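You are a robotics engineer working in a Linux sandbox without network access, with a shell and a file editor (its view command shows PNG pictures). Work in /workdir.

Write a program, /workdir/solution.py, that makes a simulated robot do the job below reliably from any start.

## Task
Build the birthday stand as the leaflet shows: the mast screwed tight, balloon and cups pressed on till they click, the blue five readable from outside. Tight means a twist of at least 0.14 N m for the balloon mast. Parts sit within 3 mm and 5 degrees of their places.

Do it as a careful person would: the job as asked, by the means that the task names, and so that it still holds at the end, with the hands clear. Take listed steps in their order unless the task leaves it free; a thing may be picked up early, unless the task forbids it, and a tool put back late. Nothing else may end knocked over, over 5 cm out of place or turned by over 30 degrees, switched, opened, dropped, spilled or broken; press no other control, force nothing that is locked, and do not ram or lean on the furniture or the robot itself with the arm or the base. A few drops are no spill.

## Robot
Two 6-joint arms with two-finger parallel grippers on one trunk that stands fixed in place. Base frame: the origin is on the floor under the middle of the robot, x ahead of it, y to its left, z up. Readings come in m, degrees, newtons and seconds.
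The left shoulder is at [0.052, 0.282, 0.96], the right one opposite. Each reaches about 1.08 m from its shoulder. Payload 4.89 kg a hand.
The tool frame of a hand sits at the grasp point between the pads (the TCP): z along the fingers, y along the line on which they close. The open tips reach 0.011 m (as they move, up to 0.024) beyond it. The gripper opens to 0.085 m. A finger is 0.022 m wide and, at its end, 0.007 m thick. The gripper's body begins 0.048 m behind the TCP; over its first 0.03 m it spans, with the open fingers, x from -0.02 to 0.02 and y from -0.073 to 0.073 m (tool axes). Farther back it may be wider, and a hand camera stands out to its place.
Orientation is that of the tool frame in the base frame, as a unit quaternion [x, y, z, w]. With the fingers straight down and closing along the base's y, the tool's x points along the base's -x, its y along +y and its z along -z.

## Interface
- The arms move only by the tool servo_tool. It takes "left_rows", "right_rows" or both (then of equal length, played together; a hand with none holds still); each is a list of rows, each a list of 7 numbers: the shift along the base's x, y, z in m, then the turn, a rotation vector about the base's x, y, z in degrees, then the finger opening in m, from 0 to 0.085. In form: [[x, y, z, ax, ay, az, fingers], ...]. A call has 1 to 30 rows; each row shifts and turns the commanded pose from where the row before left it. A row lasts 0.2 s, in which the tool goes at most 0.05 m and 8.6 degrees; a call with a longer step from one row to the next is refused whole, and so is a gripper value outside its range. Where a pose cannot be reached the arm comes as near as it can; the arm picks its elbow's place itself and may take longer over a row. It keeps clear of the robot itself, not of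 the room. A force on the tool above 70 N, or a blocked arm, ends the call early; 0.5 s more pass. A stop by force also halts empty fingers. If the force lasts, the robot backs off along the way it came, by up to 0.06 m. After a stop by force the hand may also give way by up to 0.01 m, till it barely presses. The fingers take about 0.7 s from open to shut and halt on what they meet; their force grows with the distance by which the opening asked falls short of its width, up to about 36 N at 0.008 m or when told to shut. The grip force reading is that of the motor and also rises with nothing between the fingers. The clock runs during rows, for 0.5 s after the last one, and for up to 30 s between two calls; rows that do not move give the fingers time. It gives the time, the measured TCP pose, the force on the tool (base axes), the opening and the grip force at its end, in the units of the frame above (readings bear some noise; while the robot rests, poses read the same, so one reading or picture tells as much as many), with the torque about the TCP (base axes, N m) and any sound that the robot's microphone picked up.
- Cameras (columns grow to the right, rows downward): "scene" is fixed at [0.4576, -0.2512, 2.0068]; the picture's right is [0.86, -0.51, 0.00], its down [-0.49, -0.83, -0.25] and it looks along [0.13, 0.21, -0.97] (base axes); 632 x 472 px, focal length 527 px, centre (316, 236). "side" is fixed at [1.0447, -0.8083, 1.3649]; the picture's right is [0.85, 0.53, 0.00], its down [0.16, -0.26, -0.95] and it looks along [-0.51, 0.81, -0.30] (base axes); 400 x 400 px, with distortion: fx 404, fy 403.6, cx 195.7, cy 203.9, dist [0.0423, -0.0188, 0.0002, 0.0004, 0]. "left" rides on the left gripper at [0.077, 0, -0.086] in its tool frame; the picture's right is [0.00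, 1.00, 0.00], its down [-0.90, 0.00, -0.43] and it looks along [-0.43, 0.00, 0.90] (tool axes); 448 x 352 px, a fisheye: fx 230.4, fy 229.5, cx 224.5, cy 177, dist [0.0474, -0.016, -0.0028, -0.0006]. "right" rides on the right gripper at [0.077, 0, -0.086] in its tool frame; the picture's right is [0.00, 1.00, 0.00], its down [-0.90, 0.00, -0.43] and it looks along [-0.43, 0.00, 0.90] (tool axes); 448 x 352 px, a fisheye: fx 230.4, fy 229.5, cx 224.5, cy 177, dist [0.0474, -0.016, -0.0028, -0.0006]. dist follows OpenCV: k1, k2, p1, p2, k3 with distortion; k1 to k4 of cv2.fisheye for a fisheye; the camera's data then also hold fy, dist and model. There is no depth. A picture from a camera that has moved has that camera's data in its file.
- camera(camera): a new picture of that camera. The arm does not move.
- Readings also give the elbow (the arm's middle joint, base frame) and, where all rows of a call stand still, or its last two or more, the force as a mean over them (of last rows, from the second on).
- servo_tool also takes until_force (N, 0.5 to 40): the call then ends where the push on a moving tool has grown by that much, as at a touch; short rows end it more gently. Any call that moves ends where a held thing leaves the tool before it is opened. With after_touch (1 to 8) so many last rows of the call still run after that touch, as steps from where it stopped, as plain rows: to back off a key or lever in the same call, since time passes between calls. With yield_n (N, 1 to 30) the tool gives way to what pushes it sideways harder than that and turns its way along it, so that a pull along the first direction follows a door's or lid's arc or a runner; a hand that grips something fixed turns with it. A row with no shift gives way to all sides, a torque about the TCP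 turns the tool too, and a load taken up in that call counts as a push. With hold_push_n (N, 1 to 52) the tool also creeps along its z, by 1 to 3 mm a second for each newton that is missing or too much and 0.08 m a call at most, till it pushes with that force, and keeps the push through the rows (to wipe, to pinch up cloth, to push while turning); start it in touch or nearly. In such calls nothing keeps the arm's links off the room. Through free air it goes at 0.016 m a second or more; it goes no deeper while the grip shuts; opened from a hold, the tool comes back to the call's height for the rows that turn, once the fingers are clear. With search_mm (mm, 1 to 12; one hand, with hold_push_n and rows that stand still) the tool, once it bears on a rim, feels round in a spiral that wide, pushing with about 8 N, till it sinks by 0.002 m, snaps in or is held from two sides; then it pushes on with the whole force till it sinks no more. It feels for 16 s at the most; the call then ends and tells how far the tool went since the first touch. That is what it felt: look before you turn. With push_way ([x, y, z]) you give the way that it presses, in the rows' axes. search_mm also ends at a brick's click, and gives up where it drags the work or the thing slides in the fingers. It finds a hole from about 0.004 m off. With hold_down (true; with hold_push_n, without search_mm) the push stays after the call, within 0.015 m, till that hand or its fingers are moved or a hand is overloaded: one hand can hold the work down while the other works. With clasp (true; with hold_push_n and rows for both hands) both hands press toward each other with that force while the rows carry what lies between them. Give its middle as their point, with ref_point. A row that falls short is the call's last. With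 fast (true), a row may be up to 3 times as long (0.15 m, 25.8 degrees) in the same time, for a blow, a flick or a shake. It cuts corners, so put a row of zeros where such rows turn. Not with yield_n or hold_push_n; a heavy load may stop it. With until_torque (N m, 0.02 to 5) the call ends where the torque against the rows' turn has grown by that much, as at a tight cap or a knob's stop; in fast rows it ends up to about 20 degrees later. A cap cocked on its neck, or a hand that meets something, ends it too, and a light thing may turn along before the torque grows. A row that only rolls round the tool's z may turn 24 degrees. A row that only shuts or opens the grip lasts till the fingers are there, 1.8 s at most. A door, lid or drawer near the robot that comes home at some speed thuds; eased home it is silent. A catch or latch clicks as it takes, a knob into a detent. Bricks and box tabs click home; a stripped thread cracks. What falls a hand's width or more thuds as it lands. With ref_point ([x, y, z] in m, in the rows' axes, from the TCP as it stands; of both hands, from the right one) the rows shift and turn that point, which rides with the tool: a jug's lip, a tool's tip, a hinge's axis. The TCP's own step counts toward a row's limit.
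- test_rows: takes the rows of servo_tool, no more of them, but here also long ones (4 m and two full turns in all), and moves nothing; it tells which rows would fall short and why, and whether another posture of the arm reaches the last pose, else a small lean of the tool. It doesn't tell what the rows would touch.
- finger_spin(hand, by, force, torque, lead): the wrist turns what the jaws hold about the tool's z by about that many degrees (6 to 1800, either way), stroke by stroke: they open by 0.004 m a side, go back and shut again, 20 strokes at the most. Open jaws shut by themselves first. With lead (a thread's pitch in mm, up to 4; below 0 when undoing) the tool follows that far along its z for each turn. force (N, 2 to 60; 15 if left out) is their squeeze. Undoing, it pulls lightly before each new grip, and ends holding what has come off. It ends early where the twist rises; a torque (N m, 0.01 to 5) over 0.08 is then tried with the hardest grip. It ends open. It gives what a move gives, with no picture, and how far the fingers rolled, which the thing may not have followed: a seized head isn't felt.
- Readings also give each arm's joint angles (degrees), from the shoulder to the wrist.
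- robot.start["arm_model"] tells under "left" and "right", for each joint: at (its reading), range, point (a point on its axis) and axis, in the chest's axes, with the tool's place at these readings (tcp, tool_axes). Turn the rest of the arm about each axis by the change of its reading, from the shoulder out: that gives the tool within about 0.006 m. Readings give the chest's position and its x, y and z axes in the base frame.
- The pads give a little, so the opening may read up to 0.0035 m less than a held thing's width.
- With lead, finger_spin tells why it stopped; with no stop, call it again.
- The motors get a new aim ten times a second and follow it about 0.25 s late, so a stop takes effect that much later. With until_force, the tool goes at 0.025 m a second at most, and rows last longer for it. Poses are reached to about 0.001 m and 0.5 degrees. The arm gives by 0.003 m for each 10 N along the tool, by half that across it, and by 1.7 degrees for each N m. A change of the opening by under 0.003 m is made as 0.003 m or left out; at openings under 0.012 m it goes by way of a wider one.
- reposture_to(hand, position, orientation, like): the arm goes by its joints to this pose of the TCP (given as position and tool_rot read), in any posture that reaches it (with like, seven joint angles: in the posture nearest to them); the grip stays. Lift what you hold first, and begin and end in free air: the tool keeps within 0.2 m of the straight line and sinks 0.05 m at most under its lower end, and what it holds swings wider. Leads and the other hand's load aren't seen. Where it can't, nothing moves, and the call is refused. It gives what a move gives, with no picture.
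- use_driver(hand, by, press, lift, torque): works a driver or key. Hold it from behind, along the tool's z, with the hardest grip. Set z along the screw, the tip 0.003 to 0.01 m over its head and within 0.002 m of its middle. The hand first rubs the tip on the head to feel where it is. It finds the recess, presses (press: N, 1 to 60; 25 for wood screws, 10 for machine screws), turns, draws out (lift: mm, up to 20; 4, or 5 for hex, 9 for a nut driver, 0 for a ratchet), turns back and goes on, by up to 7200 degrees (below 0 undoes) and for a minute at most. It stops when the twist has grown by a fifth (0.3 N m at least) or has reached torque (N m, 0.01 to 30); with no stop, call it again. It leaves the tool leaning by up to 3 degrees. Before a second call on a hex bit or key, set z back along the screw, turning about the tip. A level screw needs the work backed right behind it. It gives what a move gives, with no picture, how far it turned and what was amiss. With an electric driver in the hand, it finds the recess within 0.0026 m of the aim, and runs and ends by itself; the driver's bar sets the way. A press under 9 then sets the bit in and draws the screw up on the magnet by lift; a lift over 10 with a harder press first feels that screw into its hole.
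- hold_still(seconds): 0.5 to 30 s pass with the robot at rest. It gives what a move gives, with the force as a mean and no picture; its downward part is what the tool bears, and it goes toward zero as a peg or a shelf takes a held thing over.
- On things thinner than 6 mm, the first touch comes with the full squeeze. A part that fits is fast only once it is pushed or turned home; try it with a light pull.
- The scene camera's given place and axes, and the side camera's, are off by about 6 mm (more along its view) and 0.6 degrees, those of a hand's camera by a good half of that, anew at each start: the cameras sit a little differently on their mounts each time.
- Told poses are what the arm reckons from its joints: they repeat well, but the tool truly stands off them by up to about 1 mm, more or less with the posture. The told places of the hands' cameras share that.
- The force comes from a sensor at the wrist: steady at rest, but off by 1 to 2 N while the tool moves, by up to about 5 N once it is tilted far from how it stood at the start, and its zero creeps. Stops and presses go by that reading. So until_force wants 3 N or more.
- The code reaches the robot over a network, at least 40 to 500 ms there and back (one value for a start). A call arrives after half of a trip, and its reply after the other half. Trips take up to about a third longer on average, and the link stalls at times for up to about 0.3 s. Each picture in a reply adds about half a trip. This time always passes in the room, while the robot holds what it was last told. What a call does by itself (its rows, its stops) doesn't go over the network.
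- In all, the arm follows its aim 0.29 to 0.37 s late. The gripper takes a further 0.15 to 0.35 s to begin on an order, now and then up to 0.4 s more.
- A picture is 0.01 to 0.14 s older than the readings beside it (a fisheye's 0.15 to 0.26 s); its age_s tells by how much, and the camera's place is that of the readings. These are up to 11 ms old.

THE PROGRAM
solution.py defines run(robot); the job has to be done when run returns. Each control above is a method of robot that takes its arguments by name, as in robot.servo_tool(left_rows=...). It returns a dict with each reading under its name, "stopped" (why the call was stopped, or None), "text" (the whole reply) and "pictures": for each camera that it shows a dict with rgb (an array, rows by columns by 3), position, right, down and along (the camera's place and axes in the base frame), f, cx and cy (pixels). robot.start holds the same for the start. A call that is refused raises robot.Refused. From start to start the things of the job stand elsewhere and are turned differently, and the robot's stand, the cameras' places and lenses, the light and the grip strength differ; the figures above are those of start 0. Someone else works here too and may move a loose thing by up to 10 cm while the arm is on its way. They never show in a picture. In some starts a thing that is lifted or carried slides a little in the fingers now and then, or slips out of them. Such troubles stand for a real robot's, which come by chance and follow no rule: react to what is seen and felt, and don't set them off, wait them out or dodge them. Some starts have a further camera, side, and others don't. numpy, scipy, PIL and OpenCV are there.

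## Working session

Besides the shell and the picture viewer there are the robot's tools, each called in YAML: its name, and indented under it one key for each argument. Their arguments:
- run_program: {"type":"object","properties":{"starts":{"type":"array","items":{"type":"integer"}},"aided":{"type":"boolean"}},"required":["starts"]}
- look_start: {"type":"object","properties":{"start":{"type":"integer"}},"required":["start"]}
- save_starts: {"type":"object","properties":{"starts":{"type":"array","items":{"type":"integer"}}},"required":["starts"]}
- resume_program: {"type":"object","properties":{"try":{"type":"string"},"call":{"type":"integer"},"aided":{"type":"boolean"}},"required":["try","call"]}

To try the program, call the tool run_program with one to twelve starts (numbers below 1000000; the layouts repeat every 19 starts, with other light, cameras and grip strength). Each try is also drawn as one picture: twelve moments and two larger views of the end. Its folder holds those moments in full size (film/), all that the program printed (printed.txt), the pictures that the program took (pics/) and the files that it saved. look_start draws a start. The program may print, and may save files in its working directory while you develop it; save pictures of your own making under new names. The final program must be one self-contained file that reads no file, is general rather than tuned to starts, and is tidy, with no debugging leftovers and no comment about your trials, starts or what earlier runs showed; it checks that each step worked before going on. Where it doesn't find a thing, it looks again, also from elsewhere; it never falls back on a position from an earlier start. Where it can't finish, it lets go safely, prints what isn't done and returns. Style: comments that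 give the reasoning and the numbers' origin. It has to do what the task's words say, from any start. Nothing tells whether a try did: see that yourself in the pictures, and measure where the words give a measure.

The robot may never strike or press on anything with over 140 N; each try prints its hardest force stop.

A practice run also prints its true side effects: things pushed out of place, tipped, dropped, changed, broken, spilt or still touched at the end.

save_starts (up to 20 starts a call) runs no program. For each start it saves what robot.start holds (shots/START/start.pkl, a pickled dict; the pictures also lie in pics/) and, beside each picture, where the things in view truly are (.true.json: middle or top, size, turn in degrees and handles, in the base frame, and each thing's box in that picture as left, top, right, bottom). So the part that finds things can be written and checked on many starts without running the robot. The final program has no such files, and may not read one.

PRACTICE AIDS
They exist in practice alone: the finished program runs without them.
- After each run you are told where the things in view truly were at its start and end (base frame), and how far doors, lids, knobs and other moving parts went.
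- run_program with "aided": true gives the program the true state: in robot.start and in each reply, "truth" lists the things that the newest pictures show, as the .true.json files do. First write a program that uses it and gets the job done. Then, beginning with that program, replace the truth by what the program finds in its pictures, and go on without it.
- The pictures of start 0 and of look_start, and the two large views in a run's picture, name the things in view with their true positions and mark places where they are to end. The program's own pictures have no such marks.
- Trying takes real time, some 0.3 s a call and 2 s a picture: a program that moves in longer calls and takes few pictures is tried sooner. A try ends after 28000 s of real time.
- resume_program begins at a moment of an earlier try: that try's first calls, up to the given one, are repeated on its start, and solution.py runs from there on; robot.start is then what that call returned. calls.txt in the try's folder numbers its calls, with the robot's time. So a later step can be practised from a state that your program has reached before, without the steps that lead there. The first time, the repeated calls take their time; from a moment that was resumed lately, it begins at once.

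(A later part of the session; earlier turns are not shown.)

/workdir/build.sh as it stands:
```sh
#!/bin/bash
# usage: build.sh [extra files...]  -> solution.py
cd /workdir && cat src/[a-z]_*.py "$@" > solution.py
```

run_program:
  starts: [110,111,112,113,114,115,116,117,118,119]

```text
start 110: the program ran to its end; ended at 1827 s after 810 calls; force stops 0; side effects: none; picture: runs/055_start110/film.png
truly, at the start (base frame, m): birthday stand middle [0.601, -0.051, 0.989], turned -46.0 degrees; birthday candle middle [0.341, 0.014, 1.021], turned -46.0 degrees; birthday candle middle [0.381, 0.053, 1.021], turned -46.0 degrees; birthday candle middle [0.422, 0.092, 1.021], turned -46.0 degrees; birthday candle middle [0.462, 0.131, 1.021], turned -46.0 degrees; birthday candle middle [0.502, 0.17, 1.021], turned -46.0 degrees; wooden five middle [0.679, -0.182, 1.004], turned -139.0 degrees; wooden heart middle [0.692, -0.249, 1.003], turned -45.0 degrees; wooden star middle [0.727, -0.214, 1.004], turned -45.0 degrees; candle cup middle [0.487, -0.174, 0.985], turned -36.0 degrees; candle cup middle [0.397, 0.155, 0.985], turned -59.0 degrees; candle cup middle [0.334, 0.096, 0.985], turned 107.0 degrees; candle cup middle [0.717, 0.045, 0.985], turned 58.0 degrees; candle cup middle [0.618, 0.164, 0.985], turned 86.0 degrees; balloon mast middle [0.797, -0.038, 0.982], turned 19.0 degrees; wooden balloon middle [0.856, -0.294, 0.989], turned -141.0 degrees
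truly, at the end (base frame, m): birthday stand middle [0.601, -0.051, 0.989], turned -46.0 degrees; birthday candle middle [0.561, 0.031, 1.044], turned 6.0 degrees; birthday candle middle [0.586, -0.142, 1.044], turned 0.0 degrees; birthday candle middle [0.51, -0.065, 1.044], turned -82.0 degrees; birthday candle middle [0.667, 0.013, 1.044], turned 133.0 degrees; birthday candle middle [0.683, -0.094, 1.044], turned 77.0 degrees; wooden five middle [0.536, -0.115, 1.015], turned -46.0 degrees; wooden heart middle [0.617, 0.04, 1.009], turned 170.0 degrees; wooden star middle [0.692, -0.037, 1.01], turned -82.0 degrees; candle cup middle [0.586, -0.142, 0.997], turned -91.0 degrees; candle cup middle [0.667, 0.013, 0.998], turned 165.0 degrees; candle cup middle [0.683, -0.094, 0.997], turned -87.0 degrees; candle cup middle [0.561, 0.031, 0.997], turned 145.0 degrees; candle cup middle [0.51, -0.065, 0.998], turned -42.0 degrees; balloon mast middle [0.601, -0.051, 1.052], turned 55.0 degrees; wooden balloon middle [0.601, -0.051, 1.123], turned -151.0 degrees
The birthday stand is built.

start 111: the program ran to its end; ended at 1853 s after 899 calls; force stops 0; side effects: none; picture: runs/055_start111/film.png
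truly, at the start (base frame, m): birthday stand middle [0.635, -0.026, 0.989], turned -44.0 degrees; birthday candle middle [0.391, 0.056, 1.021], turned -45.0 degrees; birthday candle middle [0.431, 0.095, 1.021], turned -45.0 degrees; birthday candle middle [0.47, 0.135, 1.021], turned -45.0 degrees; birthday candle middle [0.51, 0.175, 1.021], turned -45.0 degrees; birthday candle middle [0.549, 0.214, 1.021], turned -45.0 degrees; wooden five middle [0.872, 0.016, 1.004], turned -61.0 degrees; wooden heart middle [0.73, -0.255, 1.003], turned -40.0 degrees; wooden star middle [0.762, -0.216, 1.004], turned -40.0 degrees; candle cup middle [0.467, -0.089, 0.985], turned -35.0 degrees; candle cup middle [0.762, 0.08, 0.985], turned 118.0 degrees; candle cup middle [0.595, 0.346, 0.985], turned -59.0 degrees; candle cup middle [0.351, 0.04, 0.987], turned 165.0 degrees; candle cup middle [0.651, 0.196, 0.985], turned 48.0 degrees; balloon mast middle [0.884, -0.099, 0.982], turned 22.0 degrees; wooden balloon middle [0.821, -0.175, 0.989], turned 51.0 degrees
truly, at the end (base frame, m): birthday stand middle [0.633, -0.025, 0.989], turned -44.0 degrees; birthday candle middle [0.698, 0.04, 1.044], turned 30.0 degrees; birthday candle middle [0.715, -0.066, 1.044], turned 71.0 degrees; birthday candle middle [0.591, 0.056, 1.044], turned -90.0 degrees; birthday candle middle [0.543, -0.041, 1.044], turned 174.0 degrees; birthday candle middle [0.619, -0.116, 1.044], turned 20.0 degrees; wooden five middle [0.569, -0.091, 1.015], turned -45.0 degrees; wooden heart middle [0.647, 0.066, 1.009], turned -8.0 degrees; wooden star middle [0.724, -0.01, 1.01], turned 99.0 degrees; candle cup middle [0.716, -0.066, 0.998], turned -17.0 degrees; candle cup middle [0.698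, 0.04, 0.998], turned -154.0 degrees; candle cup middle [0.542, -0.041, 0.998], turned 177.0 degrees; candle cup middle [0.62, -0.116, 0.997], turned -99.0 degrees; candle cup middle [0.591, 0.056, 0.997], turned 123.0 degrees; balloon mast middle [0.633, -0.025, 1.052], turned -147.0 degrees; wooden balloon middle [0.633, -0.025, 1.123], turned -135.0 degrees
Trying again: the five had to be pushed into the open.
Trying again: the five is not where it was seen.
Trying again: the five had to be pushed into the open.
Trying again: the five had to be pushed into the open.
The birthday stand is built.

start 112: the program ran to its end; ended at 1602 s after 809 calls; force stops 0; side effects: none; picture: runs/055_start112/film.png
truly, at the start (base frame, m): birthday stand middle [0.635, -0.03, 0.989], turned -45.0 degrees; birthday candle middle [0.391, 0.056, 1.021], turned -45.0 degrees; birthday candle middle [0.431, 0.095, 1.021], turned -45.0 degrees; birthday candle middle [0.47, 0.135, 1.021], turned -45.0 degrees; birthday candle middle [0.51, 0.175, 1.021], turned -45.0 degrees; birthday candle middle [0.549, 0.214, 1.021], turned -45.0 degrees; wooden five middle [0.694, -0.179, 1.004], turned 10.0 degrees; wooden heart middle [0.739, -0.247, 1.003], turned -47.0 degrees; wooden star middle [0.775, -0.213, 1.004], turned -47.0 degrees; candle cup middle [0.51, -0.117, 0.985], turned -121.0 degrees; candle cup middle [0.452, -0.063, 0.985], turned -29.0 degrees; candle cup middle [0.329, 0.093, 0.985], turned 103.0 degrees; candle cup middle [0.463, 0.219, 0.985], turned -167.0 degrees; candle cup middle [0.719, 0.137, 0.985], turned 103.0 degrees; balloon mast middle [0.872, -0.084, 0.982], turned 23.0 degrees; wooden balloon middle [0.889,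 -0.181, 0.989], turned 133.0 degrees
truly, at the end (base frame, m): birthday stand middle [0.635, -0.029, 0.989], turned -45.0 degrees; birthday candle middle [0.717, -0.071, 1.044], turned 76.0 degrees; birthday candle middle [0.544, -0.043, 1.044], turned 78.0 degrees; birthday candle middle [0.621, -0.12, 1.044], turned 69.0 degrees; birthday candle middle [0.594, 0.053, 1.044], turned -93.0 degrees; birthday candle middle [0.7, 0.036, 1.044], turned -64.0 degrees; wooden five middle [0.57, -0.094, 1.015], turned -46.0 degrees; wooden heart middle [0.65, 0.062, 1.009], turned 171.0 degrees; wooden star middle [0.726, -0.015, 1.01], turned 99.0 degrees; candle cup middle [0.717, -0.071, 0.997], turned 167.0 degrees; candle cup middle [0.7, 0.036, 0.997], turned -35.0 degrees; candle cup middle [0.594, 0.053, 0.997], turned 178.0 degrees; candle cup middle [0.621, -0.12, 0.998], turned 18.0 degrees; candle cup middle [0.544, -0.043, 0.997], turned -38.0 degrees; balloon mast middle [0.635, -0.029, 1.052], turned -47.0 degrees; wooden balloon middle [0.635, -0.029, 1.123], turned -147.0 degrees
The birthday stand is built.

start 113: the program ran to its end; ended at 1566 s after 815 calls; force stops 0; side effects: none; picture: runs/055_start113/film.png
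truly, at the start (base frame, m): birthday stand middle [0.581, -0.159, 0.989], turned 46.0 degrees; birthday candle middle [0.377, -0.039, 1.021], turned -44.0 degrees; birthday candle middle [0.416, 0.002, 1.021], turned -44.0 degrees; birthday candle middle [0.455, 0.042, 1.021], turned -44.0 degrees; birthday candle middle [0.494, 0.082, 1.021], turned -44.0 degrees; birthday candle middle [0.533, 0.122, 1.021], turned -44.0 degrees; wooden five middle [0.743, -0.466, 1.004], turned 76.0 degrees; wooden heart middle [0.694, -0.321, 1.003], turned -30.0 degrees; wooden star middle [0.719, -0.277, 1.004], turned -30.0 degrees; candle cup middle [0.337, -0.103, 0.985], turned -65.0 degrees; candle cup middle [0.399, 0.059, 0.985], turned 16.0 degrees; candle cup middle [0.624, 0.031, 0.985], turned 59.0 degrees; candle cup middle [0.451, 0.114, 0.985], turned -137.0 degrees; candle cup middle [0.696, -0.026, 0.985], turned 177.0 degrees; balloon mast middle [0.864, -0.181, 0.982], turned -164.0 degrees; wooden balloon middle [0.842, -0.278, 0.989], turned -169.0 degrees
truly, at the end (base frame, m): birthday stand middle [0.581, -0.159, 0.989], turned 46.0 degrees; birthday candle middle [0.598, -0.25, 1.044], turned -93.0 degrees; birthday candle middle [0.672, -0.171, 1.044], turned -8.0 degrees; birthday candle middle [0.621, -0.076, 1.044], turned 51.0 degrees; birthday candle middle [0.514, -0.096, 1.044], turned -88.0 degrees; birthday candle middle [0.5, -0.203, 1.044], turned -16.0 degrees; wooden five middle [0.648, -0.223, 1.015], turned 47.0 degrees; wooden heart middle [0.49, -0.147, 1.009], turned -98.0 degrees; wooden star middle [0.564, -0.069, 1.01], turned -170.0 degrees; candle cup middle [0.5, -0.203, 0.998], turned 177.0 degrees; candle cup middle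 [0.598, -0.25, 0.997], turned -150.0 degrees; candle cup middle [0.672, -0.171, 0.997], turned 5.0 degrees; candle cup middle [0.621, -0.076, 0.997], turned 18.0 degrees; candle cup middle [0.514, -0.096, 0.997], turned -89.0 degrees; balloon mast middle [0.581, -0.159, 1.052], turned 91.0 degrees; wooden balloon middle [0.581, -0.159, 1.123], turned 47.0 degrees
The birthday stand is built.

start 114: the program ran to its end; ended at 1501 s after 836 calls; force stops 0; side effects: none; picture: runs/055_start114/film.png
truly, at the start (base frame, m): birthday stand middle [0.69, 0.016, 0.989], turned 43.0 degrees; birthday candle middle [0.391, 0.056, 1.021], turned -45.0 degrees; birthday candle middle [0.431, 0.095, 1.021], turned -45.0 degrees; birthday candle middle [0.47, 0.135, 1.021], turned -45.0 degrees; birthday candle middle [0.51, 0.175, 1.021], turned -45.0 degrees; birthday candle middle [0.549, 0.214, 1.021], turned -45.0 degrees; wooden five middle [0.533, -0.152, 1.004], turned -55.0 degrees; wooden heart middle [0.727, -0.214, 1.003], turned -45.0 degrees; wooden star middle [0.762, -0.178, 1.004], turned -45.0 degrees; candle cup middle [0.501, -0.013, 0.985], turned 125.0 degrees; candle cup middle [0.571, 0.289, 0.985], turned 2.0 degrees; candle cup middle [0.375, 0.134, 0.985], turned 155.0 degrees; candle cup middle [0.349, 0.015, 0.985], turned 149.0 degrees; candle cup middle [0.485, -0.093, 0.985], turned -36.0 degrees; balloon mast middle [0.873, -0.215, 0.982], turned -50.0 degrees; wooden balloon middle [0.865, -0.052, 0.989], turned -43.0 degrees
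truly, at the end (base frame, m): birthday stand middle [0.691, 0.017, 0.989], turned 43.0 degrees; birthday candle middle [0.781, -0.001, 1.044], turned -37.0 degrees; birthday candle middle [0.628, 0.084, 1.044], turned -106.0 degrees; birthday candle middle [0.607, -0.022, 1.044], turned -33.0 degrees; birthday candle middle [0.702, -0.075, 1.044], turned 74.0 degrees; birthday candle middle [0.736, 0.097, 1.044], turned -41.0 degrees; wooden five middle [0.753, -0.051, 1.015], turned 43.0 degrees; wooden heart middle [0.6, 0.034, 1.009], turned 79.0 degrees; wooden star middle [0.679, 0.108, 1.01], turned 7.0 degrees; candle cup middle [0.735, 0.097, 0.998], turned -128.0 degrees; candle cup middle [0.781, -0.001, 0.997], turned 18.0 degrees; candle cup middle [0.628, 0.084, 0.997], turned -146.0 degrees; candle cup middle [0.702, -0.075, 0.997], turned 137.0 degrees; candle cup middle [0.607, -0.022, 0.997], turned 123.0 degrees; balloon mast middle [0.691, 0.017, 1.052], turned -99.0 degrees; wooden balloon middle [0.691, 0.017, 1.123], turned -153.0 degrees
Trying again: lifting the cup was stopped: stopped in row 4 (right hand): the held thing left the tool; the commanded pose is now the measured one.
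The birthday stand is built.

start 115: the program ran to its end; ended at 1568 s after 840 calls; force stops 0; side effects: none; picture: runs/055_start115/film.png
truly, at the start (base frame, m): birthday stand middle [0.607, -0.046, 0.989], turned 141.0 degrees; birthday candle middle [0.382, 0.047, 1.021], turned -46.0 degrees; birthday candle middle [0.422, 0.086, 1.021], turned -46.0 degrees; birthday candle middle [0.462, 0.125, 1.021], turned -46.0 degrees; birthday candle middle [0.502, 0.164, 1.021], turned -46.0 degrees; birthday candle middle [0.542, 0.204, 1.021], turned -46.0 degrees; wooden five middle [0.838, -0.229, 1.004], turned 159.0 degrees; wooden heart middle [0.721, -0.222, 1.003], turned -39.0 degrees; wooden star middle [0.752, -0.183, 1.004], turned -39.0 degrees; candle cup middle [0.689, 0.132, 0.985], turned -132.0 degrees; candle cup middle [0.45, 0.223, 0.985], turned 51.0 degrees; candle cup middle [0.579, 0.278, 0.985], turned 160.0 degrees; candle cup middle [0.755, 0.076, 0.985], turned 0.0 degrees; candle cup middle [0.669, 0.196, 0.985], turned 9.0 degrees; balloon mast middle [0.842, 0.001, 0.982], turned -14.0 degrees; wooden balloon middle [0.94, -0.053, 0.989], turned 90.0 degrees
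truly, at the end (base frame, m): birthday stand middle [0.606, -0.046, 0.989], turned 141.0 degrees; birthday candle middle [0.52, -0.014, 1.044], turned 128.0 degrees; birthday candle middle [0.695, -0.022, 1.044], turned -77.0 degrees; birthday candle middle [0.611, 0.046, 1.044], turned -153.0 degrees; birthday candle middle [0.657, -0.123, 1.044], turned 94.0 degrees; birthday candle middle [0.549, -0.118, 1.044], turned 127.0 degrees; wooden five middle [0.664, 0.025, 1.015], turned 141.0 degrees; wooden heart middle [0.602, -0.138, 1.009], turned -3.0 degrees; wooden star middle [0.518, -0.071, 1.01], turned -75.0 degrees; candle cup middle [0.611, 0.046, 0.997], turned -88.0 degrees; candle cup middle [0.52, -0.014, 0.997], turned 168.0 degrees; candle cup middle [0.695, -0.022, 0.997], turned -155.0 degrees; candle cup middle [0.657, -0.123, 0.998], turned -102.0 degrees; candle cup middle [0.549, -0.118, 0.998], turned -85.0 degrees; balloon mast middle [0.606, -0.046, 1.052], turned -158.0 degrees; wooden balloon middle [0.606, -0.046, 1.123], turned 21.0 degrees
The birthday stand is built.

start 116: the program ran to its end; ended at 1713 s after 832 calls; force stops 0; side effects: none; picture: runs/055_start116/film.png
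truly, at the start (base frame, m): birthday stand middle [0.638, -0.012, 0.989], turned -45.0 degrees; birthday candle middle [0.391, 0.056, 1.021], turned -45.0 degrees; birthday candle middle [0.431, 0.095, 1.021], turned -45.0 degrees; birthday candle middle [0.47, 0.135, 1.021], turned -45.0 degrees; birthday candle middle [0.51, 0.175, 1.021], turned -45.0 degrees; birthday candle middle [0.549, 0.214, 1.021], turned -45.0 degrees; wooden five middle [0.804, 0.063, 1.004], turned -29.0 degrees; wooden heart middle [0.705, -0.206, 1.003], turned -60.0 degrees; wooden star middle [0.749, -0.181, 1.004], turned -60.0 degrees; candle cup middle [0.547, -0.138, 0.985], turned 90.0 degrees; candle cup middle [0.606, 0.316, 0.985], turned -175.0 degrees; candle cup middle [0.586, -0.186, 0.985], turned 31.0 degrees; candle cup middle [0.467, -0.061, 0.985], turned 140.0 degrees; candle cup middle [0.711, 0.143, 0.985], turned 110.0 degrees; balloon mast middle [0.876, -0.052, 0.982], turned 14.0 degrees; wooden balloon middle [0.867, -0.22, 0.989], turned 22.0 degrees
truly, at the end (base frame, m): birthday stand middle [0.639, -0.012, 0.989], turned -45.0 degrees; birthday candle middle [0.597, 0.071, 1.044], turned -134.0 degrees; birthday candle middle [0.624, -0.103, 1.044], turned 33.0 degrees; birthday candle middle [0.548, -0.026, 1.044], turned 178.0 degrees; birthday candle middle [0.704, 0.053, 1.044], turned 132.0 degrees; birthday candle middle [0.721, -0.054, 1.044], turned -44.0 degrees; wooden five middle [0.573, -0.077, 1.015], turned -45.0 degrees; wooden heart middle [0.653, 0.079, 1.009], turned 171.0 degrees; wooden star middle [0.73, 0.003, 1.01], turned 99.0 degrees; candle cup middle [0.704, 0.053, 0.997], turned 89.0 degrees; candle cup middle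 [0.548, -0.026, 0.998], turned 56.0 degrees; candle cup middle [0.721, -0.054, 0.998], turned -39.0 degrees; candle cup middle [0.624, -0.103, 0.998], turned 89.0 degrees; candle cup middle [0.597, 0.07, 0.998], turned -178.0 degrees; balloon mast middle [0.639, -0.012, 1.052], turned 141.0 degrees; wooden balloon middle [0.639, -0.012, 1.123], turned 59.0 degrees
The birthday stand is built.

start 117: the program ran to its end; ended at 1639 s after 811 calls; force stops 0; side effects: none; picture: runs/055_start117/film.png
truly, at the start (base frame, m): birthday stand middle [0.611, -0.033, 0.989], turned -44.0 degrees; birthday candle middle [0.391, 0.056, 1.021], turned -45.0 degrees; birthday candle middle [0.431, 0.095, 1.021], turned -45.0 degrees; birthday candle middle [0.47, 0.135, 1.021], turned -45.0 degrees; birthday candle middle [0.51, 0.175, 1.021], turned -45.0 degrees; birthday candle middle [0.549, 0.214, 1.021], turned -45.0 degrees; wooden five middle [0.766, -0.107, 1.004], turned 98.0 degrees; wooden heart middle [0.719, -0.216, 1.003], turned -46.0 degrees; wooden star middle [0.755, -0.181, 1.004], turned -46.0 degrees; candle cup middle [0.736, 0.071, 0.985], turned 179.0 degrees; candle cup middle [0.614, 0.276, 0.985], turned 2.0 degrees; candle cup middle [0.332, 0.062, 0.985], turned 98.0 degrees; candle cup middle [0.833, -0.035, 0.985], turned -10.0 degrees; candle cup middle [0.396, 0.157, 0.985], turned -35.0 degrees; balloon mast middle [0.819, -0.234, 0.982], turned -90.0 degrees; wooden balloon middle [0.92, -0.113, 0.989], turned -171.0 degrees
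truly, at the end (base frame, m): birthday stand middle [0.616, -0.033, 0.989], turned -44.0 degrees; birthday candle middle [0.573, 0.049, 1.044], turned -97.0 degrees; birthday candle middle [0.698, -0.074, 1.044], turned 97.0 degrees; birthday candle middle [0.68, 0.033, 1.044], turned -165.0 degrees; birthday candle middle [0.525, -0.048, 1.044], turned 178.0 degrees; birthday candle middle [0.603, -0.124, 1.044], turned 170.0 degrees; wooden five middle [0.552, -0.098, 1.015], turned -44.0 degrees; wooden heart middle [0.629, 0.058, 1.009], turned 172.0 degrees; wooden star middle [0.707, -0.017, 1.01], turned 100.0 degrees; candle cup middle [0.525, -0.048, 0.997], turned 55.0 degrees; candle cup middle [0.573, 0.049, 0.998], turned 74.0 degrees; candle cup middle [0.68, 0.033, 0.998], turned 102.0 degrees; candle cup middle [0.603, -0.124, 0.997], turned 55.0 degrees; candle cup middle [0.698, -0.074, 0.997], turned -135.0 degrees; balloon mast middle [0.616, -0.033, 1.052], turned -141.0 degrees; wooden balloon middle [0.616, -0.033, 1.123], turned -130.0 degrees
The birthday stand is built.

start 118: the program ran to its end; ended at 1507 s after 826 calls; force stops 0; side effects: none; picture: runs/055_start118/film.png
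truly, at the start (base frame, m): birthday stand middle [0.646, -0.034, 0.989], turned -44.0 degrees; birthday candle middle [0.391, 0.056, 1.021], turned -45.0 degrees; birthday candle middle [0.431, 0.095, 1.021], turned -45.0 degrees; birthday candle middle [0.47, 0.135, 1.021], turned -45.0 degrees; birthday candle middle [0.51, 0.175, 1.021], turned -45.0 degrees; birthday candle middle [0.549, 0.214, 1.021], turned -45.0 degrees; wooden five middle [0.555, -0.172, 1.004], turned -67.0 degrees; wooden heart middle [0.743, -0.187, 1.003], turned -42.0 degrees; wooden star middle [0.776, -0.15, 1.004], turned -42.0 degrees; candle cup middle [0.33, 0.096, 0.985], turned -124.0 degrees; candle cup middle [0.404, -0.041, 0.985], turned 48.0 degrees; candle cup middle [0.483, 0.23, 0.985], turned 31.0 degrees; candle cup middle [0.477, -0.088, 0.985], turned -19.0 degrees; candle cup middle [0.569, 0.314, 0.985], turned -101.0 degrees; balloon mast middle [0.781, -0.315, 0.982], turned 4.0 degrees; wooden balloon middle [0.913, -0.15, 0.989], turned -145.0 degrees
truly, at the end (base frame, m): birthday stand middle [0.647, -0.033, 0.989], turned -44.0 degrees; birthday candle middle [0.73, -0.074, 1.044], turned 70.0 degrees; birthday candle middle [0.605, 0.048, 1.044], turned -109.0 degrees; birthday candle middle [0.711, 0.032, 1.044], turned -166.0 degrees; birthday candle middle [0.557, -0.049, 1.044], turned -64.0 degrees; birthday candle middle [0.635, -0.125, 1.044], turned 2.0 degrees; wooden five middle [0.583, -0.099, 1.015], turned -45.0 degrees; wooden heart middle [0.661, 0.058, 1.009], turned 172.0 degrees; wooden star middle [0.738, -0.018, 1.01], turned 100.0 degrees; candle cup middle [0.605, 0.048, 0.997], turned -83.0 degrees; candle cup middle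 [0.712, 0.032, 0.997], turned 42.0 degrees; candle cup middle [0.557, -0.049, 0.998], turned 129.0 degrees; candle cup middle [0.73, -0.074, 0.997], turned 1.0 degrees; candle cup middle [0.634, -0.125, 0.997], turned 1.0 degrees; balloon mast middle [0.647, -0.033, 1.052], turned -36.0 degrees; wooden balloon middle [0.647, -0.033, 1.123], turned 31.0 degrees
Trying again: the cup is not where it was seen.
The birthday stand is built.

start 119: the program ran to its end; ended at 1674 s after 936 calls; force stops 0; side effects: none; picture: runs/055_start119/film.png
truly, at the start (base frame, m): birthday stand middle [0.692, 0.051, 0.989], turned -45.0 degrees; birthday candle middle [0.462, 0.127, 1.021], turned -45.0 degrees; birthday candle middle [0.501, 0.166, 1.021], turned -45.0 degrees; birthday candle middle [0.541, 0.206, 1.021], turned -45.0 degrees; birthday candle middle [0.581, 0.245, 1.021], turned -45.0 degrees; birthday candle middle [0.62, 0.285, 1.021], turned -45.0 degrees; wooden five middle [0.85, 0.107, 1.004], turned 57.0 degrees; wooden heart middle [0.76, -0.139, 1.003], turned -54.0 degrees; wooden star middle [0.801, -0.109, 1.004], turned -54.0 degrees; candle cup middle [0.525, -0.002, 0.985], turned 96.0 degrees; candle cup middle [0.576, -0.047, 0.985], turned 53.0 degrees; candle cup middle [0.696, 0.299, 0.985], turned 143.0 degrees; candle cup middle [0.404, 0.159, 0.985], turned -87.0 degrees; candle cup middle [0.523, 0.291, 0.985], turned 118.0 degrees; balloon mast middle [1.005, -0.029, 0.982], turned -50.0 degrees; wooden balloon middle [0.906, -0.088, 0.989], turned 151.0 degrees
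truly, at the end (base frame, m): birthday stand middle [0.691, 0.052, 0.989], turned -44.0 degrees; birthday candle middle [0.774, 0.012, 1.044], turned 27.0 degrees; birthday candle middle [0.678, -0.039, 1.044], turned -104.0 degrees; birthday candle middle [0.755, 0.118, 1.044], turned -162.0 degrees; birthday candle middle [0.649, 0.133, 1.044], turned -91.0 degrees; birthday candle middle [0.601, 0.036, 1.044], turned -9.0 degrees; wooden five middle [0.627, -0.013, 1.015], turned -44.0 degrees; wooden heart middle [0.704, 0.143, 1.009], turned 172.0 degrees; wooden star middle [0.782, 0.068, 1.01], turned 100.0 degrees; candle cup middle [0.756, 0.118, 0.997], turned -166.0 degrees; candle cup middle [0.774, 0.011, 0.997], turned 159.0 degrees; candle cup middle [0.649, 0.134, 0.998], turned -144.0 degrees; candle cup middle [0.678, -0.039, 0.998], turned -140.0 degrees; candle cup middle [0.601, 0.037, 0.998], turned -128.0 degrees; balloon mast middle [0.691, 0.052, 1.052], turned 159.0 degrees; wooden balloon middle [0.691, 0.052, 1.123], turned 46.0 degrees
Trying again: the left arm was stopped on its way: stopped in row 9 (left hand): the held thing left the tool; the commanded pose is now the measured one.
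Trying again: the cup is not home.
The birthday stand is built.
```

View /workdir/runs/055_start111/film.png

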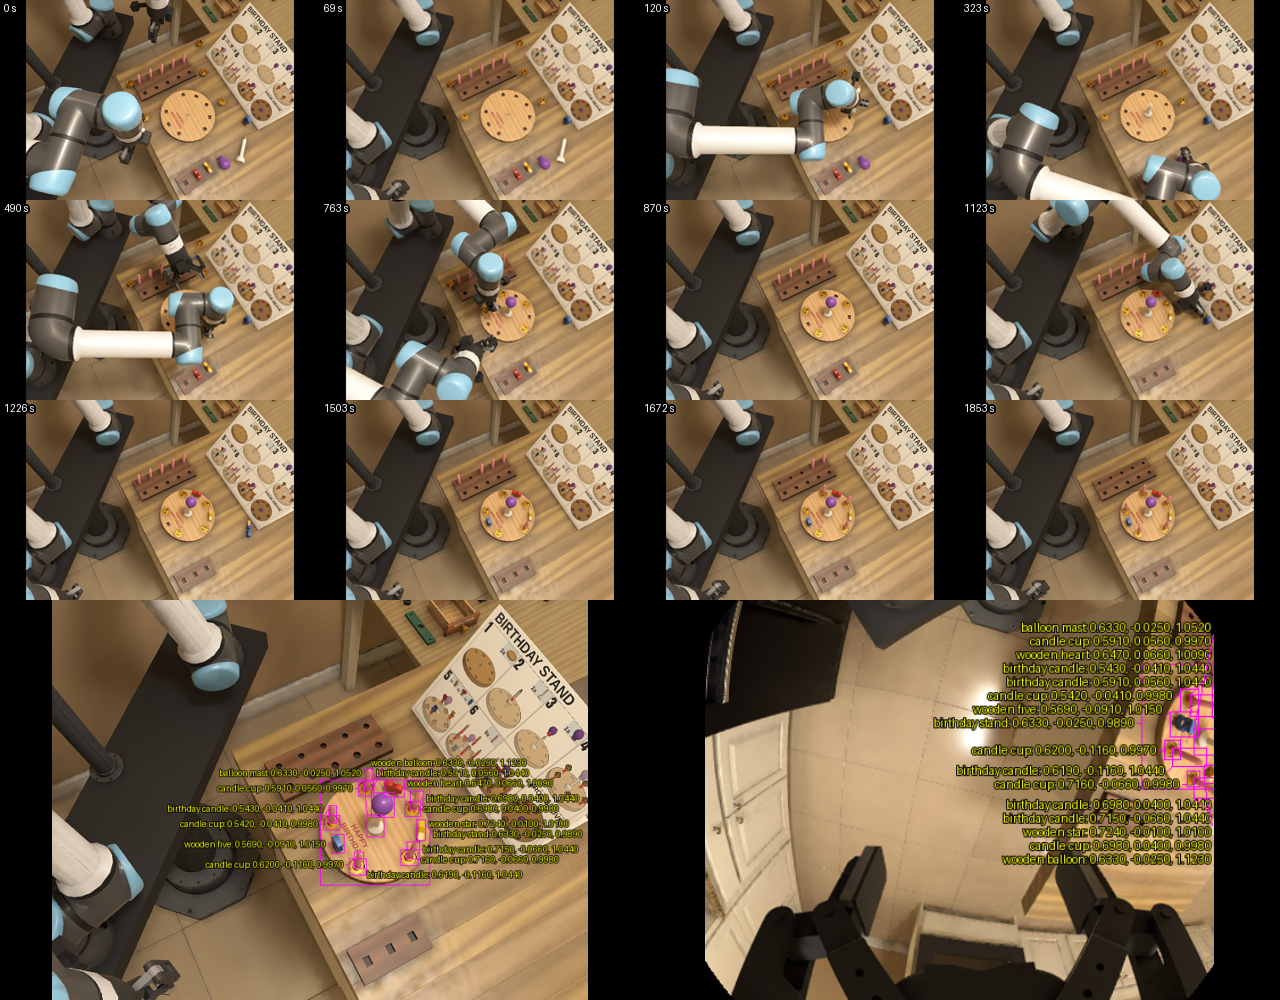

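```bash
cd /workdir && cp solution.py /tmp/solution_e24.py && rm -rf /tmp/src_e24 && cp -r src /tmp/src_e24 && cat exp/tight.py && cat mkresume.py && ls runs/055_start111 && tail -5 runs/055_start111/calls.txt && grep -n finger_spin runs/055_start111/calls.txt | cut -c1-260
```

```text
import numpy as np
def run(robot):
    s = robot.start
    h = min(('left', 'right'), key=lambda h: s[h + '_position'][2])
    def go(rz, w=0.0, n=2):
        return robot.servo_tool(**{h + '_rows': [[0, 0, 0, 0, 0, rz, w]] + [[0, 0, 0, 0, 0, 0, w]] * n})[h + '_wrist_torque'][2]
    def yaw():
        t = {x['name'][-4:]: x['yaw'] for x in robot.camera(camera=h).get('truth', [])}
        return t['mast'] - t['tand']
    zero = go(0, 0.022, 3); y0 = yaw(); out = []
    for k in range(3):
        go(0); pre = go(0); ts = [go(-0.7) - zero for _ in range(5)]
        out.append(f'pre {pre - zero:.2f} max {max(ts):.2f} turned {y0 - yaw():.0f}')
        go(0, 0.022); go(-8, 0.022)
    print(s['stopped'][-24:], '|', '; '.join(out))
"""mkresume.py RUN:call[:steps] ... -> exp/resume.py, which restores the record as at the first 'mount' at or after that call"""
import sys,pickle,base64,zlib,glob,cv2,numpy as np
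S={}
for spec in sys.argv[1:]:
    run,n,*steps=spec.split(':'); L=pickle.load(open(glob.glob(f'runs/{run}*/log.pkl')[0],'rb'))
    r=next(r for r in L if r['what']=='mount' and r['n']>=int(n)); first=next(x for x in L if x['what']=='look')
    pic=dict(first['pic']); pic['rgb']=cv2.imencode('.jpg',pic['rgb'],[cv2.IMWRITE_JPEG_QUALITY,97])[1].tobytes()
    S[run,r['n']]=dict(state=r['state'],pic=pic,goal=r['args'][0][1],steps=int(steps[0]) if steps else 1)
    print(run,'call',r['n'],r['args'][0][1][0],'t',r['state']['reading']['t'])
open('exp/resume.py','w').write(f'''
import zlib as _z, base64 as _b64
_S = _pk.loads(_z.decompress(_b64.b64decode({base64.b64encode(zlib.compress(pickle.dumps(S)))!r})))
_KINDS['leaflet'] = LEAFLET
def _U(p): return None if p is None else Part(_KINDS[p[0]], p[1].copy(), *p[2:])
def _build(b):
    b.arms.rest('left'); t0 = b.arms.reading['t']
    key = min(_S, key=lambda k: abs(_S[k]['state']['reading']['t'] - t0) + 1e3 * length(np.array(_S[k]['state']['reading']['right_position']) - b.arms.reading['right_position']))
    s = _S[key]; st, t = s['state'], b.table; print('resumed', key, t0)
    t.level, t.stand, t.leaflet, t.emptied = st['level'], st['stand'], _U(st['leaflet']), st['emptied']
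    t.racks = {{RACKS[i]: Part(RACKS[i], p) for i, p in st['racks'].items()}}; t.loose = [_U(p) for p in st['loose']]
    steps = b.undone; same = lambda g, p: g.kind.name == p[0] and np.allclose(g.pose, p[1])
    t.mounted = [g for g in steps if any(same(g, p) for p in st['mounted'])]
    b.arms.load = {{h: _U(p) for h, p in st['load'].items()}}; b.eyes.trim = dict(st['trim'])
    for h in HANDS:
        if b.arms.load[h]: b.arms.order[h] = 0.0
    b.eyes.at_first = View(dict(s['pic'], rgb=cv2.imdecode(np.frombuffer(s['pic']['rgb'], np.uint8), 1)))
    b.undone = [g for g in steps if g not in t.mounted]
    k = next(i for i, g in enumerate(b.undone) if same(g, s['goal']))
    for g in b.undone[k:k + s['steps']]:
        b.persist(b.mount, g); b.undone.remove(g)
Builder.build = _build
_rest = Arms.rest
def _first_rest(a, hand, rows=2, **o):
    Arms.rest = _rest; a.call('hold_still', seconds=0.5)
Arms.rest = _first_rest
ATTEMPTS = 12
''')
calls.txt
film
film.png
pics
printed.txt
solution.py
895 1845.3 s servo_tool
896 1846.5 s servo_tool
897 1848.6 s servo_tool
898 1852.2 s servo_tool
899 1853.3 s servo_tool
92:92 216.6 s finger_spin
93:93 266.6 s finger_spin
94:94 280.3 s finger_spin
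```

```bash
cd /workdir && for s in 110 111 112 113 114 115 116 117 118 119; do echo -n "$s: "; grep finger_spin runs/055_start$s/calls.txt | awk '{printf "%s(%s) ", $1, $2}'; echo; done; grep -n "def screw" -A48 solution.py | head -90
```

```text
110: 87(232.4) 88(282.7) 89(299.3) 
111: 92(216.6) 93(266.6) 94(280.3) 
112: 88(219.7) 89(268.8) 90(281.7) 
113: 82(188.0) 83(237.4) 84(250.8) 
114: 90(189.5) 91(240.7) 92(253.8) 
115: 94(206.7) 95(257.1) 96(269.8) 
116: 91(224.4) 92(274.0) 93(287.1) 
117: 90(204.6) 91(253.7) 92(271.7) 93(312.1) 94(335.2) 
118: 88(187.0) 89(238.2) 90(251.3) 
119: 125(266.9) 126(316.6) 127(329.4) 
2287:    def screw(self, hand, goal):
2288-        """Spins the mast down; tells whether the twist at the wrist then reached one of those asked for."""
2289-        arms, grip = self.arms, MAST.grips[0]
2290-        self.eyes.park([OTHER[hand]])
2291-        if not arms.load[hand] or tilt(arms.tool(hand)) > 1.5:              # the hand has to be in line with it
2292-            way = way_to_place(self.table.without(goal), goal, hand, inverse(grip.tool), grip.width, arms.tool(hand))
2293-            arms.set_fingers(hand, grip.width + RELEASE)
2294-            arms.line(hand, self.feasible(way, 'turn the mast').tool, 3 * MM, until_force=TOUCH + 2)
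2295-
2296-        def spin(by, twist):
2297-            reply = arms.call('finger_spin', hand=hand, by=by, force=40, torque=twist, lead=THREAD_PITCH)
2298-            arms.order[hand] = arms.width(hand)
2299-            return 'torque asked for' in (reply['stopped'] or '')
2300-
2301-        # It is down after three turns. From there the spins are short, as slipping pads walk the stand about.
2302-        return any(spin(540, SNUG) for _ in range(3)) and any(spin(90, twist) for twist in TWISTS)
2303-
2304-    def place(self, goal):
2305-        arms, table = self.arms, self.table
2306-        self.tries_with_hold += 1
2307-        if self.holder() and self.tries_with_hold > ATTEMPTS_PER_HOLD:
2308-            self.put_down(self.holder())
2309-        hand = self.holder() or self.take(goal)
2310-        if way_to_place(table, goal, hand, arms.load[hand].pose, arms.width(hand)).cost == np.inf:
2311-            hand = self.hand_over(hand, goal)
2312-        self.hand, self.felt_home = hand, self.insert(hand, goal, self.aim(hand, goal))
2313-        table.mounted.append(goal)
2314-        self.let_go(hand)
2315-
2316-    # Making sure
2317-
2318-    def press_on(self, goal, looks_home):
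2319-        """Presses on a part with the shut fingertips; gives by how much it then is off its height."""
2320-        arms, kind = self.arms, goal.kind
2321-        ways = [way_to_press(self.table, goal, hand) for hand in (self.hand, OTHER[self.hand])]
2322-        way = ways[int(ways[0].cost == np.inf)]
2323-        if way.cost == np.inf and kind not in (MAST, *PRESSES):     # what only drops in can be left to the eye
2324-            return 0.0 if looks_home else np.inf
2325-        self.feasible(way, f'press on the {kind.name}')
2326-        hand = self.hand = way.hand
2327-        self.come_over(way)
2328-        off = np.inf
2329-        if self.touch_down(hand, way.tool):
2330-            # At a steady pace, the force does not overshoot when the part suddenly gives.
2331-            arms.shift(hand, -30 * MM * UP, 2 * MM, until_force=PRESSES[kind][1] if kind in PRESSES else SEATING)
2332-            off = abs(origin(arms.tool(hand) - way.tool)[2] + TIP_GIVE)
2333-        arms.line(hand, raised(way.tool, BACK_OFF))
2334-        return off
2335-
```

```bash
cd /workdir && cp exp/tight.py solution.py && echo "solution.py is temporarily the tightness probe; restore with ./build.sh" && sed -n 85,100p runs/055_start117/calls.txt
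```

```text
solution.py is temporarily the tightness probe; restore with ./build.sh
85 166.5 s servo_tool
86 167.7 s servo_tool
87 170.5 s servo_tool
88 171.6 s servo_tool
89 172.7 s servo_tool
90 204.6 s finger_spin
91 253.7 s finger_spin
92 271.7 s finger_spin
93 312.1 s finger_spin
94 335.2 s finger_spin
95 336.6 s servo_tool
96 338.5 s servo_tool
97 339.8 s servo_tool
98 340.0 s camera
99 344.7 s servo_tool
100 346.0 s servo_tool
```

resume_program:
  try: "055_start117"
  call: 94
  aided: true

```text
start 117: the program ran to its end; ended at 381 s after 32 calls; force stops 0; side effects: none; picture: runs/056_start117/film.png
truly, at the start (base frame, m): birthday stand middle [0.611, -0.033, 0.989], turned -44.0 degrees; birthday candle middle [0.391, 0.056, 1.021], turned -45.0 degrees; birthday candle middle [0.431, 0.095, 1.021], turned -45.0 degrees; birthday candle middle [0.47, 0.135, 1.021], turned -45.0 degrees; birthday candle middle [0.51, 0.175, 1.021], turned -45.0 degrees; birthday candle middle [0.549, 0.214, 1.021], turned -45.0 degrees; wooden five middle [0.766, -0.107, 1.004], turned 98.0 degrees; wooden heart middle [0.719, -0.216, 1.003], turned -46.0 degrees; wooden star middle [0.755, -0.181, 1.004], turned -46.0 degrees; candle cup middle [0.736, 0.071, 0.985], turned 179.0 degrees; candle cup middle [0.614, 0.276, 0.985], turned 2.0 degrees; candle cup middle [0.332, 0.062, 0.985], turned 98.0 degrees; candle cup middle [0.833, -0.035, 0.985], turned -10.0 degrees; candle cup middle [0.396, 0.157, 0.985], turned -35.0 degrees; balloon mast middle [0.819, -0.234, 0.982], turned -90.0 degrees; wooden balloon middle [0.92, -0.113, 0.989], turned -171.0 degrees
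truly, at the end (base frame, m): birthday stand middle [0.616, -0.033, 0.989], turned -44.0 degrees; birthday candle middle [0.391, 0.056, 1.021], turned -45.0 degrees; birthday candle middle [0.431, 0.095, 1.021], turned -45.0 degrees; birthday candle middle [0.47, 0.135, 1.021], turned -45.0 degrees; birthday candle middle [0.51, 0.175, 1.021], turned -45.0 degrees; birthday candle middle [0.549, 0.214, 1.021], turned -45.0 degrees; wooden five middle [0.766, -0.107, 1.004], turned 98.0 degrees; wooden heart middle [0.719, -0.216, 1.003], turned -46.0 degrees; wooden star middle [0.755, -0.181, 1.004], turned -46.0 degrees; candle cup middle [0.736, 0.071, 0.985], turned 179.0 degrees; candle cup middle [0.614, 0.276, 0.985], turned 2.0 degrees; candle cup middle [0.332, 0.062, 0.985], turned 98.0 degrees; candle cup middle [0.833, -0.035, 0.985], turned -10.0 degrees; candle cup middle [0.396, 0.157, 0.985], turned -35.0 degrees; balloon mast middle [0.616, -0.033, 1.052], turned -141.0 degrees; wooden balloon middle [0.92, -0.113, 0.989], turned -171.0 degrees
 to the torque asked for | pre 0.00 max 0.18 turned 0; pre -0.01 max 0.11 turned 0; pre -0.01 max 0.12 turned 0
```

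resume_program:
  try: "055_start110"
  call: 89
  aided: true

```text
start 110: the program ran to its end; ended at 355 s after 32 calls; force stops 0; side effects: none; picture: runs/057_start110/film.png
truly, at the start (base frame, m): birthday stand middle [0.601, -0.051, 0.989], turned -46.0 degrees; birthday candle middle [0.341, 0.014, 1.021], turned -46.0 degrees; birthday candle middle [0.381, 0.053, 1.021], turned -46.0 degrees; birthday candle middle [0.422, 0.092, 1.021], turned -46.0 degrees; birthday candle middle [0.462, 0.131, 1.021], turned -46.0 degrees; birthday candle middle [0.502, 0.17, 1.021], turned -46.0 degrees; wooden five middle [0.679, -0.182, 1.004], turned -139.0 degrees; wooden heart middle [0.692, -0.249, 1.003], turned -45.0 degrees; wooden star middle [0.727, -0.214, 1.004], turned -45.0 degrees; candle cup middle [0.487, -0.174, 0.985], turned -36.0 degrees; candle cup middle [0.397, 0.155, 0.985], turned -59.0 degrees; candle cup middle [0.334, 0.096, 0.985], turned 107.0 degrees; candle cup middle [0.717, 0.045, 0.985], turned 58.0 degrees; candle cup middle [0.618, 0.164, 0.985], turned 86.0 degrees; balloon mast middle [0.797, -0.038, 0.982], turned 19.0 degrees; wooden balloon middle [0.856, -0.294, 0.989], turned -141.0 degrees
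truly, at the end (base frame, m): birthday stand middle [0.601, -0.051, 0.989], turned -46.0 degrees; birthday candle middle [0.341, 0.014, 1.021], turned -46.0 degrees; birthday candle middle [0.381, 0.053, 1.021], turned -46.0 degrees; birthday candle middle [0.422, 0.092, 1.021], turned -46.0 degrees; birthday candle middle [0.462, 0.131, 1.021], turned -46.0 degrees; birthday candle middle [0.502, 0.17, 1.021], turned -46.0 degrees; wooden five middle [0.679, -0.182, 1.004], turned -139.0 degrees; wooden heart middle [0.692, -0.249, 1.003], turned -45.0 degrees; wooden star middle [0.727, -0.214, 1.004], turned -45.0 degrees; candle cup middle [0.487, -0.174, 0.985], turned -36.0 degrees; candle cup middle [0.397, 0.155, 0.985], turned -59.0 degrees; candle cup middle [0.334, 0.096, 0.985], turned 107.0 degrees; candle cup middle [0.717, 0.045, 0.985], turned 58.0 degrees; candle cup middle [0.618, 0.164, 0.985], turned 86.0 degrees; balloon mast middle [0.601, -0.051, 1.052], turned 55.0 degrees; wooden balloon middle [0.856, -0.294, 0.989], turned -141.0 degrees
 to the torque asked for | pre 0.02 max 0.17 turned 0; pre -0.02 max 0.08 turned 0; pre -0.02 max 0.11 turned 0
```

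resume_program:
  try: "055_start111"
  call: 94
  aided: true

```text
start 111: the program ran to its end; ended at 326 s after 32 calls; force stops 0; side effects: none; picture: runs/058_start111/film.png
truly, at the start (base frame, m): birthday stand middle [0.635, -0.026, 0.989], turned -44.0 degrees; birthday candle middle [0.391, 0.056, 1.021], turned -45.0 degrees; birthday candle middle [0.431, 0.095, 1.021], turned -45.0 degrees; birthday candle middle [0.47, 0.135, 1.021], turned -45.0 degrees; birthday candle middle [0.51, 0.175, 1.021], turned -45.0 degrees; birthday candle middle [0.549, 0.214, 1.021], turned -45.0 degrees; wooden five middle [0.872, 0.016, 1.004], turned -61.0 degrees; wooden heart middle [0.73, -0.255, 1.003], turned -40.0 degrees; wooden star middle [0.762, -0.216, 1.004], turned -40.0 degrees; candle cup middle [0.467, -0.089, 0.985], turned -35.0 degrees; candle cup middle [0.762, 0.08, 0.985], turned 118.0 degrees; candle cup middle [0.595, 0.346, 0.985], turned -59.0 degrees; candle cup middle [0.351, 0.04, 0.987], turned 165.0 degrees; candle cup middle [0.651, 0.196, 0.985], turned 48.0 degrees; balloon mast middle [0.884, -0.099, 0.982], turned 22.0 degrees; wooden balloon middle [0.821, -0.175, 0.989], turned 51.0 degrees
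truly, at the end (base frame, m): birthday stand middle [0.633, -0.026, 0.989], turned -45.0 degrees; birthday candle middle [0.391, 0.056, 1.021], turned -45.0 degrees; birthday candle middle [0.431, 0.095, 1.021], turned -45.0 degrees; birthday candle middle [0.47, 0.135, 1.021], turned -45.0 degrees; birthday candle middle [0.51, 0.175, 1.021], turned -45.0 degrees; birthday candle middle [0.549, 0.214, 1.021], turned -45.0 degrees; wooden five middle [0.872, 0.016, 1.004], turned -61.0 degrees; wooden heart middle [0.73, -0.255, 1.003], turned -40.0 degrees; wooden star middle [0.762, -0.216, 1.004], turned -40.0 degrees; candle cup middle [0.467, -0.089, 0.985], turned -35.0 degrees; candle cup middle [0.762, 0.08, 0.985], turned 118.0 degrees; candle cup middle [0.595, 0.346, 0.985], turned -59.0 degrees; candle cup middle [0.351, 0.04, 0.987], turned 165.0 degrees; candle cup middle [0.651, 0.196, 0.985], turned 48.0 degrees; balloon mast middle [0.633, -0.026, 1.052], turned -147.0 degrees; wooden balloon middle [0.821, -0.175, 0.989], turned 51.0 degrees
 to the torque asked for | pre 0.02 max 0.19 turned 0; pre 0.00 max 0.21 turned 0; pre -0.02 max 0.11 turned 0
```

resume_program:
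  try: "055_start112"
  call: 90
  aided: true

```text
start 112: the program ran to its end; ended at 328 s after 32 calls; force stops 0; side effects: none; picture: runs/059_start112/film.png
truly, at the start (base frame, m): birthday stand middle [0.635, -0.03, 0.989], turned -45.0 degrees; birthday candle middle [0.391, 0.056, 1.021], turned -45.0 degrees; birthday candle middle [0.431, 0.095, 1.021], turned -45.0 degrees; birthday candle middle [0.47, 0.135, 1.021], turned -45.0 degrees; birthday candle middle [0.51, 0.175, 1.021], turned -45.0 degrees; birthday candle middle [0.549, 0.214, 1.021], turned -45.0 degrees; wooden five middle [0.694, -0.179, 1.004], turned 10.0 degrees; wooden heart middle [0.739, -0.247, 1.003], turned -47.0 degrees; wooden star middle [0.775, -0.213, 1.004], turned -47.0 degrees; candle cup middle [0.51, -0.117, 0.985], turned -121.0 degrees; candle cup middle [0.452, -0.063, 0.985], turned -29.0 degrees; candle cup middle [0.329, 0.093, 0.985], turned 103.0 degrees; candle cup middle [0.463, 0.219, 0.985], turned -167.0 degrees; candle cup middle [0.719, 0.137, 0.985], turned 103.0 degrees; balloon mast middle [0.872, -0.084, 0.982], turned 23.0 degrees; wooden balloon middle [0.889, -0.181, 0.989], turned 133.0 degrees
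truly, at the end (base frame, m): birthday stand middle [0.635, -0.029, 0.989], turned -45.0 degrees; birthday candle middle [0.391, 0.056, 1.021], turned -45.0 degrees; birthday candle middle [0.431, 0.095, 1.021], turned -45.0 degrees; birthday candle middle [0.47, 0.135, 1.021], turned -45.0 degrees; birthday candle middle [0.51, 0.175, 1.021], turned -45.0 degrees; birthday candle middle [0.549, 0.214, 1.021], turned -45.0 degrees; wooden five middle [0.694, -0.179, 1.004], turned 10.0 degrees; wooden heart middle [0.739, -0.247, 1.003], turned -47.0 degrees; wooden star middle [0.775, -0.213, 1.004], turned -47.0 degrees; candle cup middle [0.51, -0.117, 0.985], turned -121.0 degrees; candle cup middle [0.452, -0.063, 0.985], turned -29.0 degrees; candle cup middle [0.329, 0.093, 0.985], turned 103.0 degrees; candle cup middle [0.463, 0.219, 0.985], turned -167.0 degrees; candle cup middle [0.719, 0.137, 0.985], turned 103.0 degrees; balloon mast middle [0.635, -0.029, 1.052], turned -47.0 degrees; wooden balloon middle [0.889, -0.181, 0.989], turned 133.0 degrees
 to the torque asked for | pre 0.00 max 0.22 turned 0; pre 0.01 max 0.15 turned 0; pre -0.01 max 0.12 turned 0
```

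resume_program:
  try: "055_start113"
  call: 84
  aided: true

```text
start 113: the program ran to its end; ended at 294 s after 32 calls; force stops 0; side effects: none; picture: runs/060_start113/film.png
truly, at the start (base frame, m): birthday stand middle [0.581, -0.159, 0.989], turned 46.0 degrees; birthday candle middle [0.377, -0.039, 1.021], turned -44.0 degrees; birthday candle middle [0.416, 0.002, 1.021], turned -44.0 degrees; birthday candle middle [0.455, 0.042, 1.021], turned -44.0 degrees; birthday candle middle [0.494, 0.082, 1.021], turned -44.0 degrees; birthday candle middle [0.533, 0.122, 1.021], turned -44.0 degrees; wooden five middle [0.743, -0.466, 1.004], turned 76.0 degrees; wooden heart middle [0.694, -0.321, 1.003], turned -30.0 degrees; wooden star middle [0.719, -0.277, 1.004], turned -30.0 degrees; candle cup middle [0.337, -0.103, 0.985], turned -65.0 degrees; candle cup middle [0.399, 0.059, 0.985], turned 16.0 degrees; candle cup middle [0.624, 0.031, 0.985], turned 59.0 degrees; candle cup middle [0.451, 0.114, 0.985], turned -137.0 degrees; candle cup middle [0.696, -0.026, 0.985], turned 177.0 degrees; balloon mast middle [0.864, -0.181, 0.982], turned -164.0 degrees; wooden balloon middle [0.842, -0.278, 0.989], turned -169.0 degrees
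truly, at the end (base frame, m): birthday stand middle [0.581, -0.159, 0.989], turned 46.0 degrees; birthday candle middle [0.377, -0.039, 1.021], turned -44.0 degrees; birthday candle middle [0.416, 0.002, 1.021], turned -44.0 degrees; birthday candle middle [0.455, 0.042, 1.021], turned -44.0 degrees; birthday candle middle [0.494, 0.082, 1.021], turned -44.0 degrees; birthday candle middle [0.533, 0.122, 1.021], turned -44.0 degrees; wooden five middle [0.743, -0.466, 1.004], turned 76.0 degrees; wooden heart middle [0.694, -0.321, 1.003], turned -30.0 degrees; wooden star middle [0.719, -0.277, 1.004], turned -30.0 degrees; candle cup middle [0.337, -0.103, 0.985], turned -65.0 degrees; candle cup middle [0.399, 0.059, 0.985], turned 16.0 degrees; candle cup middle [0.624, 0.031, 0.985], turned 59.0 degrees; candle cup middle [0.451, 0.114, 0.985], turned -137.0 degrees; candle cup middle [0.696, -0.026, 0.985], turned 177.0 degrees; balloon mast middle [0.581, -0.159, 1.052], turned 91.0 degrees; wooden balloon middle [0.842, -0.278, 0.989], turned -169.0 degrees
 to the torque asked for | pre -0.03 max 0.21 turned 0; pre 0.01 max 0.18 turned 0; pre -0.01 max 0.09 turned 0
```

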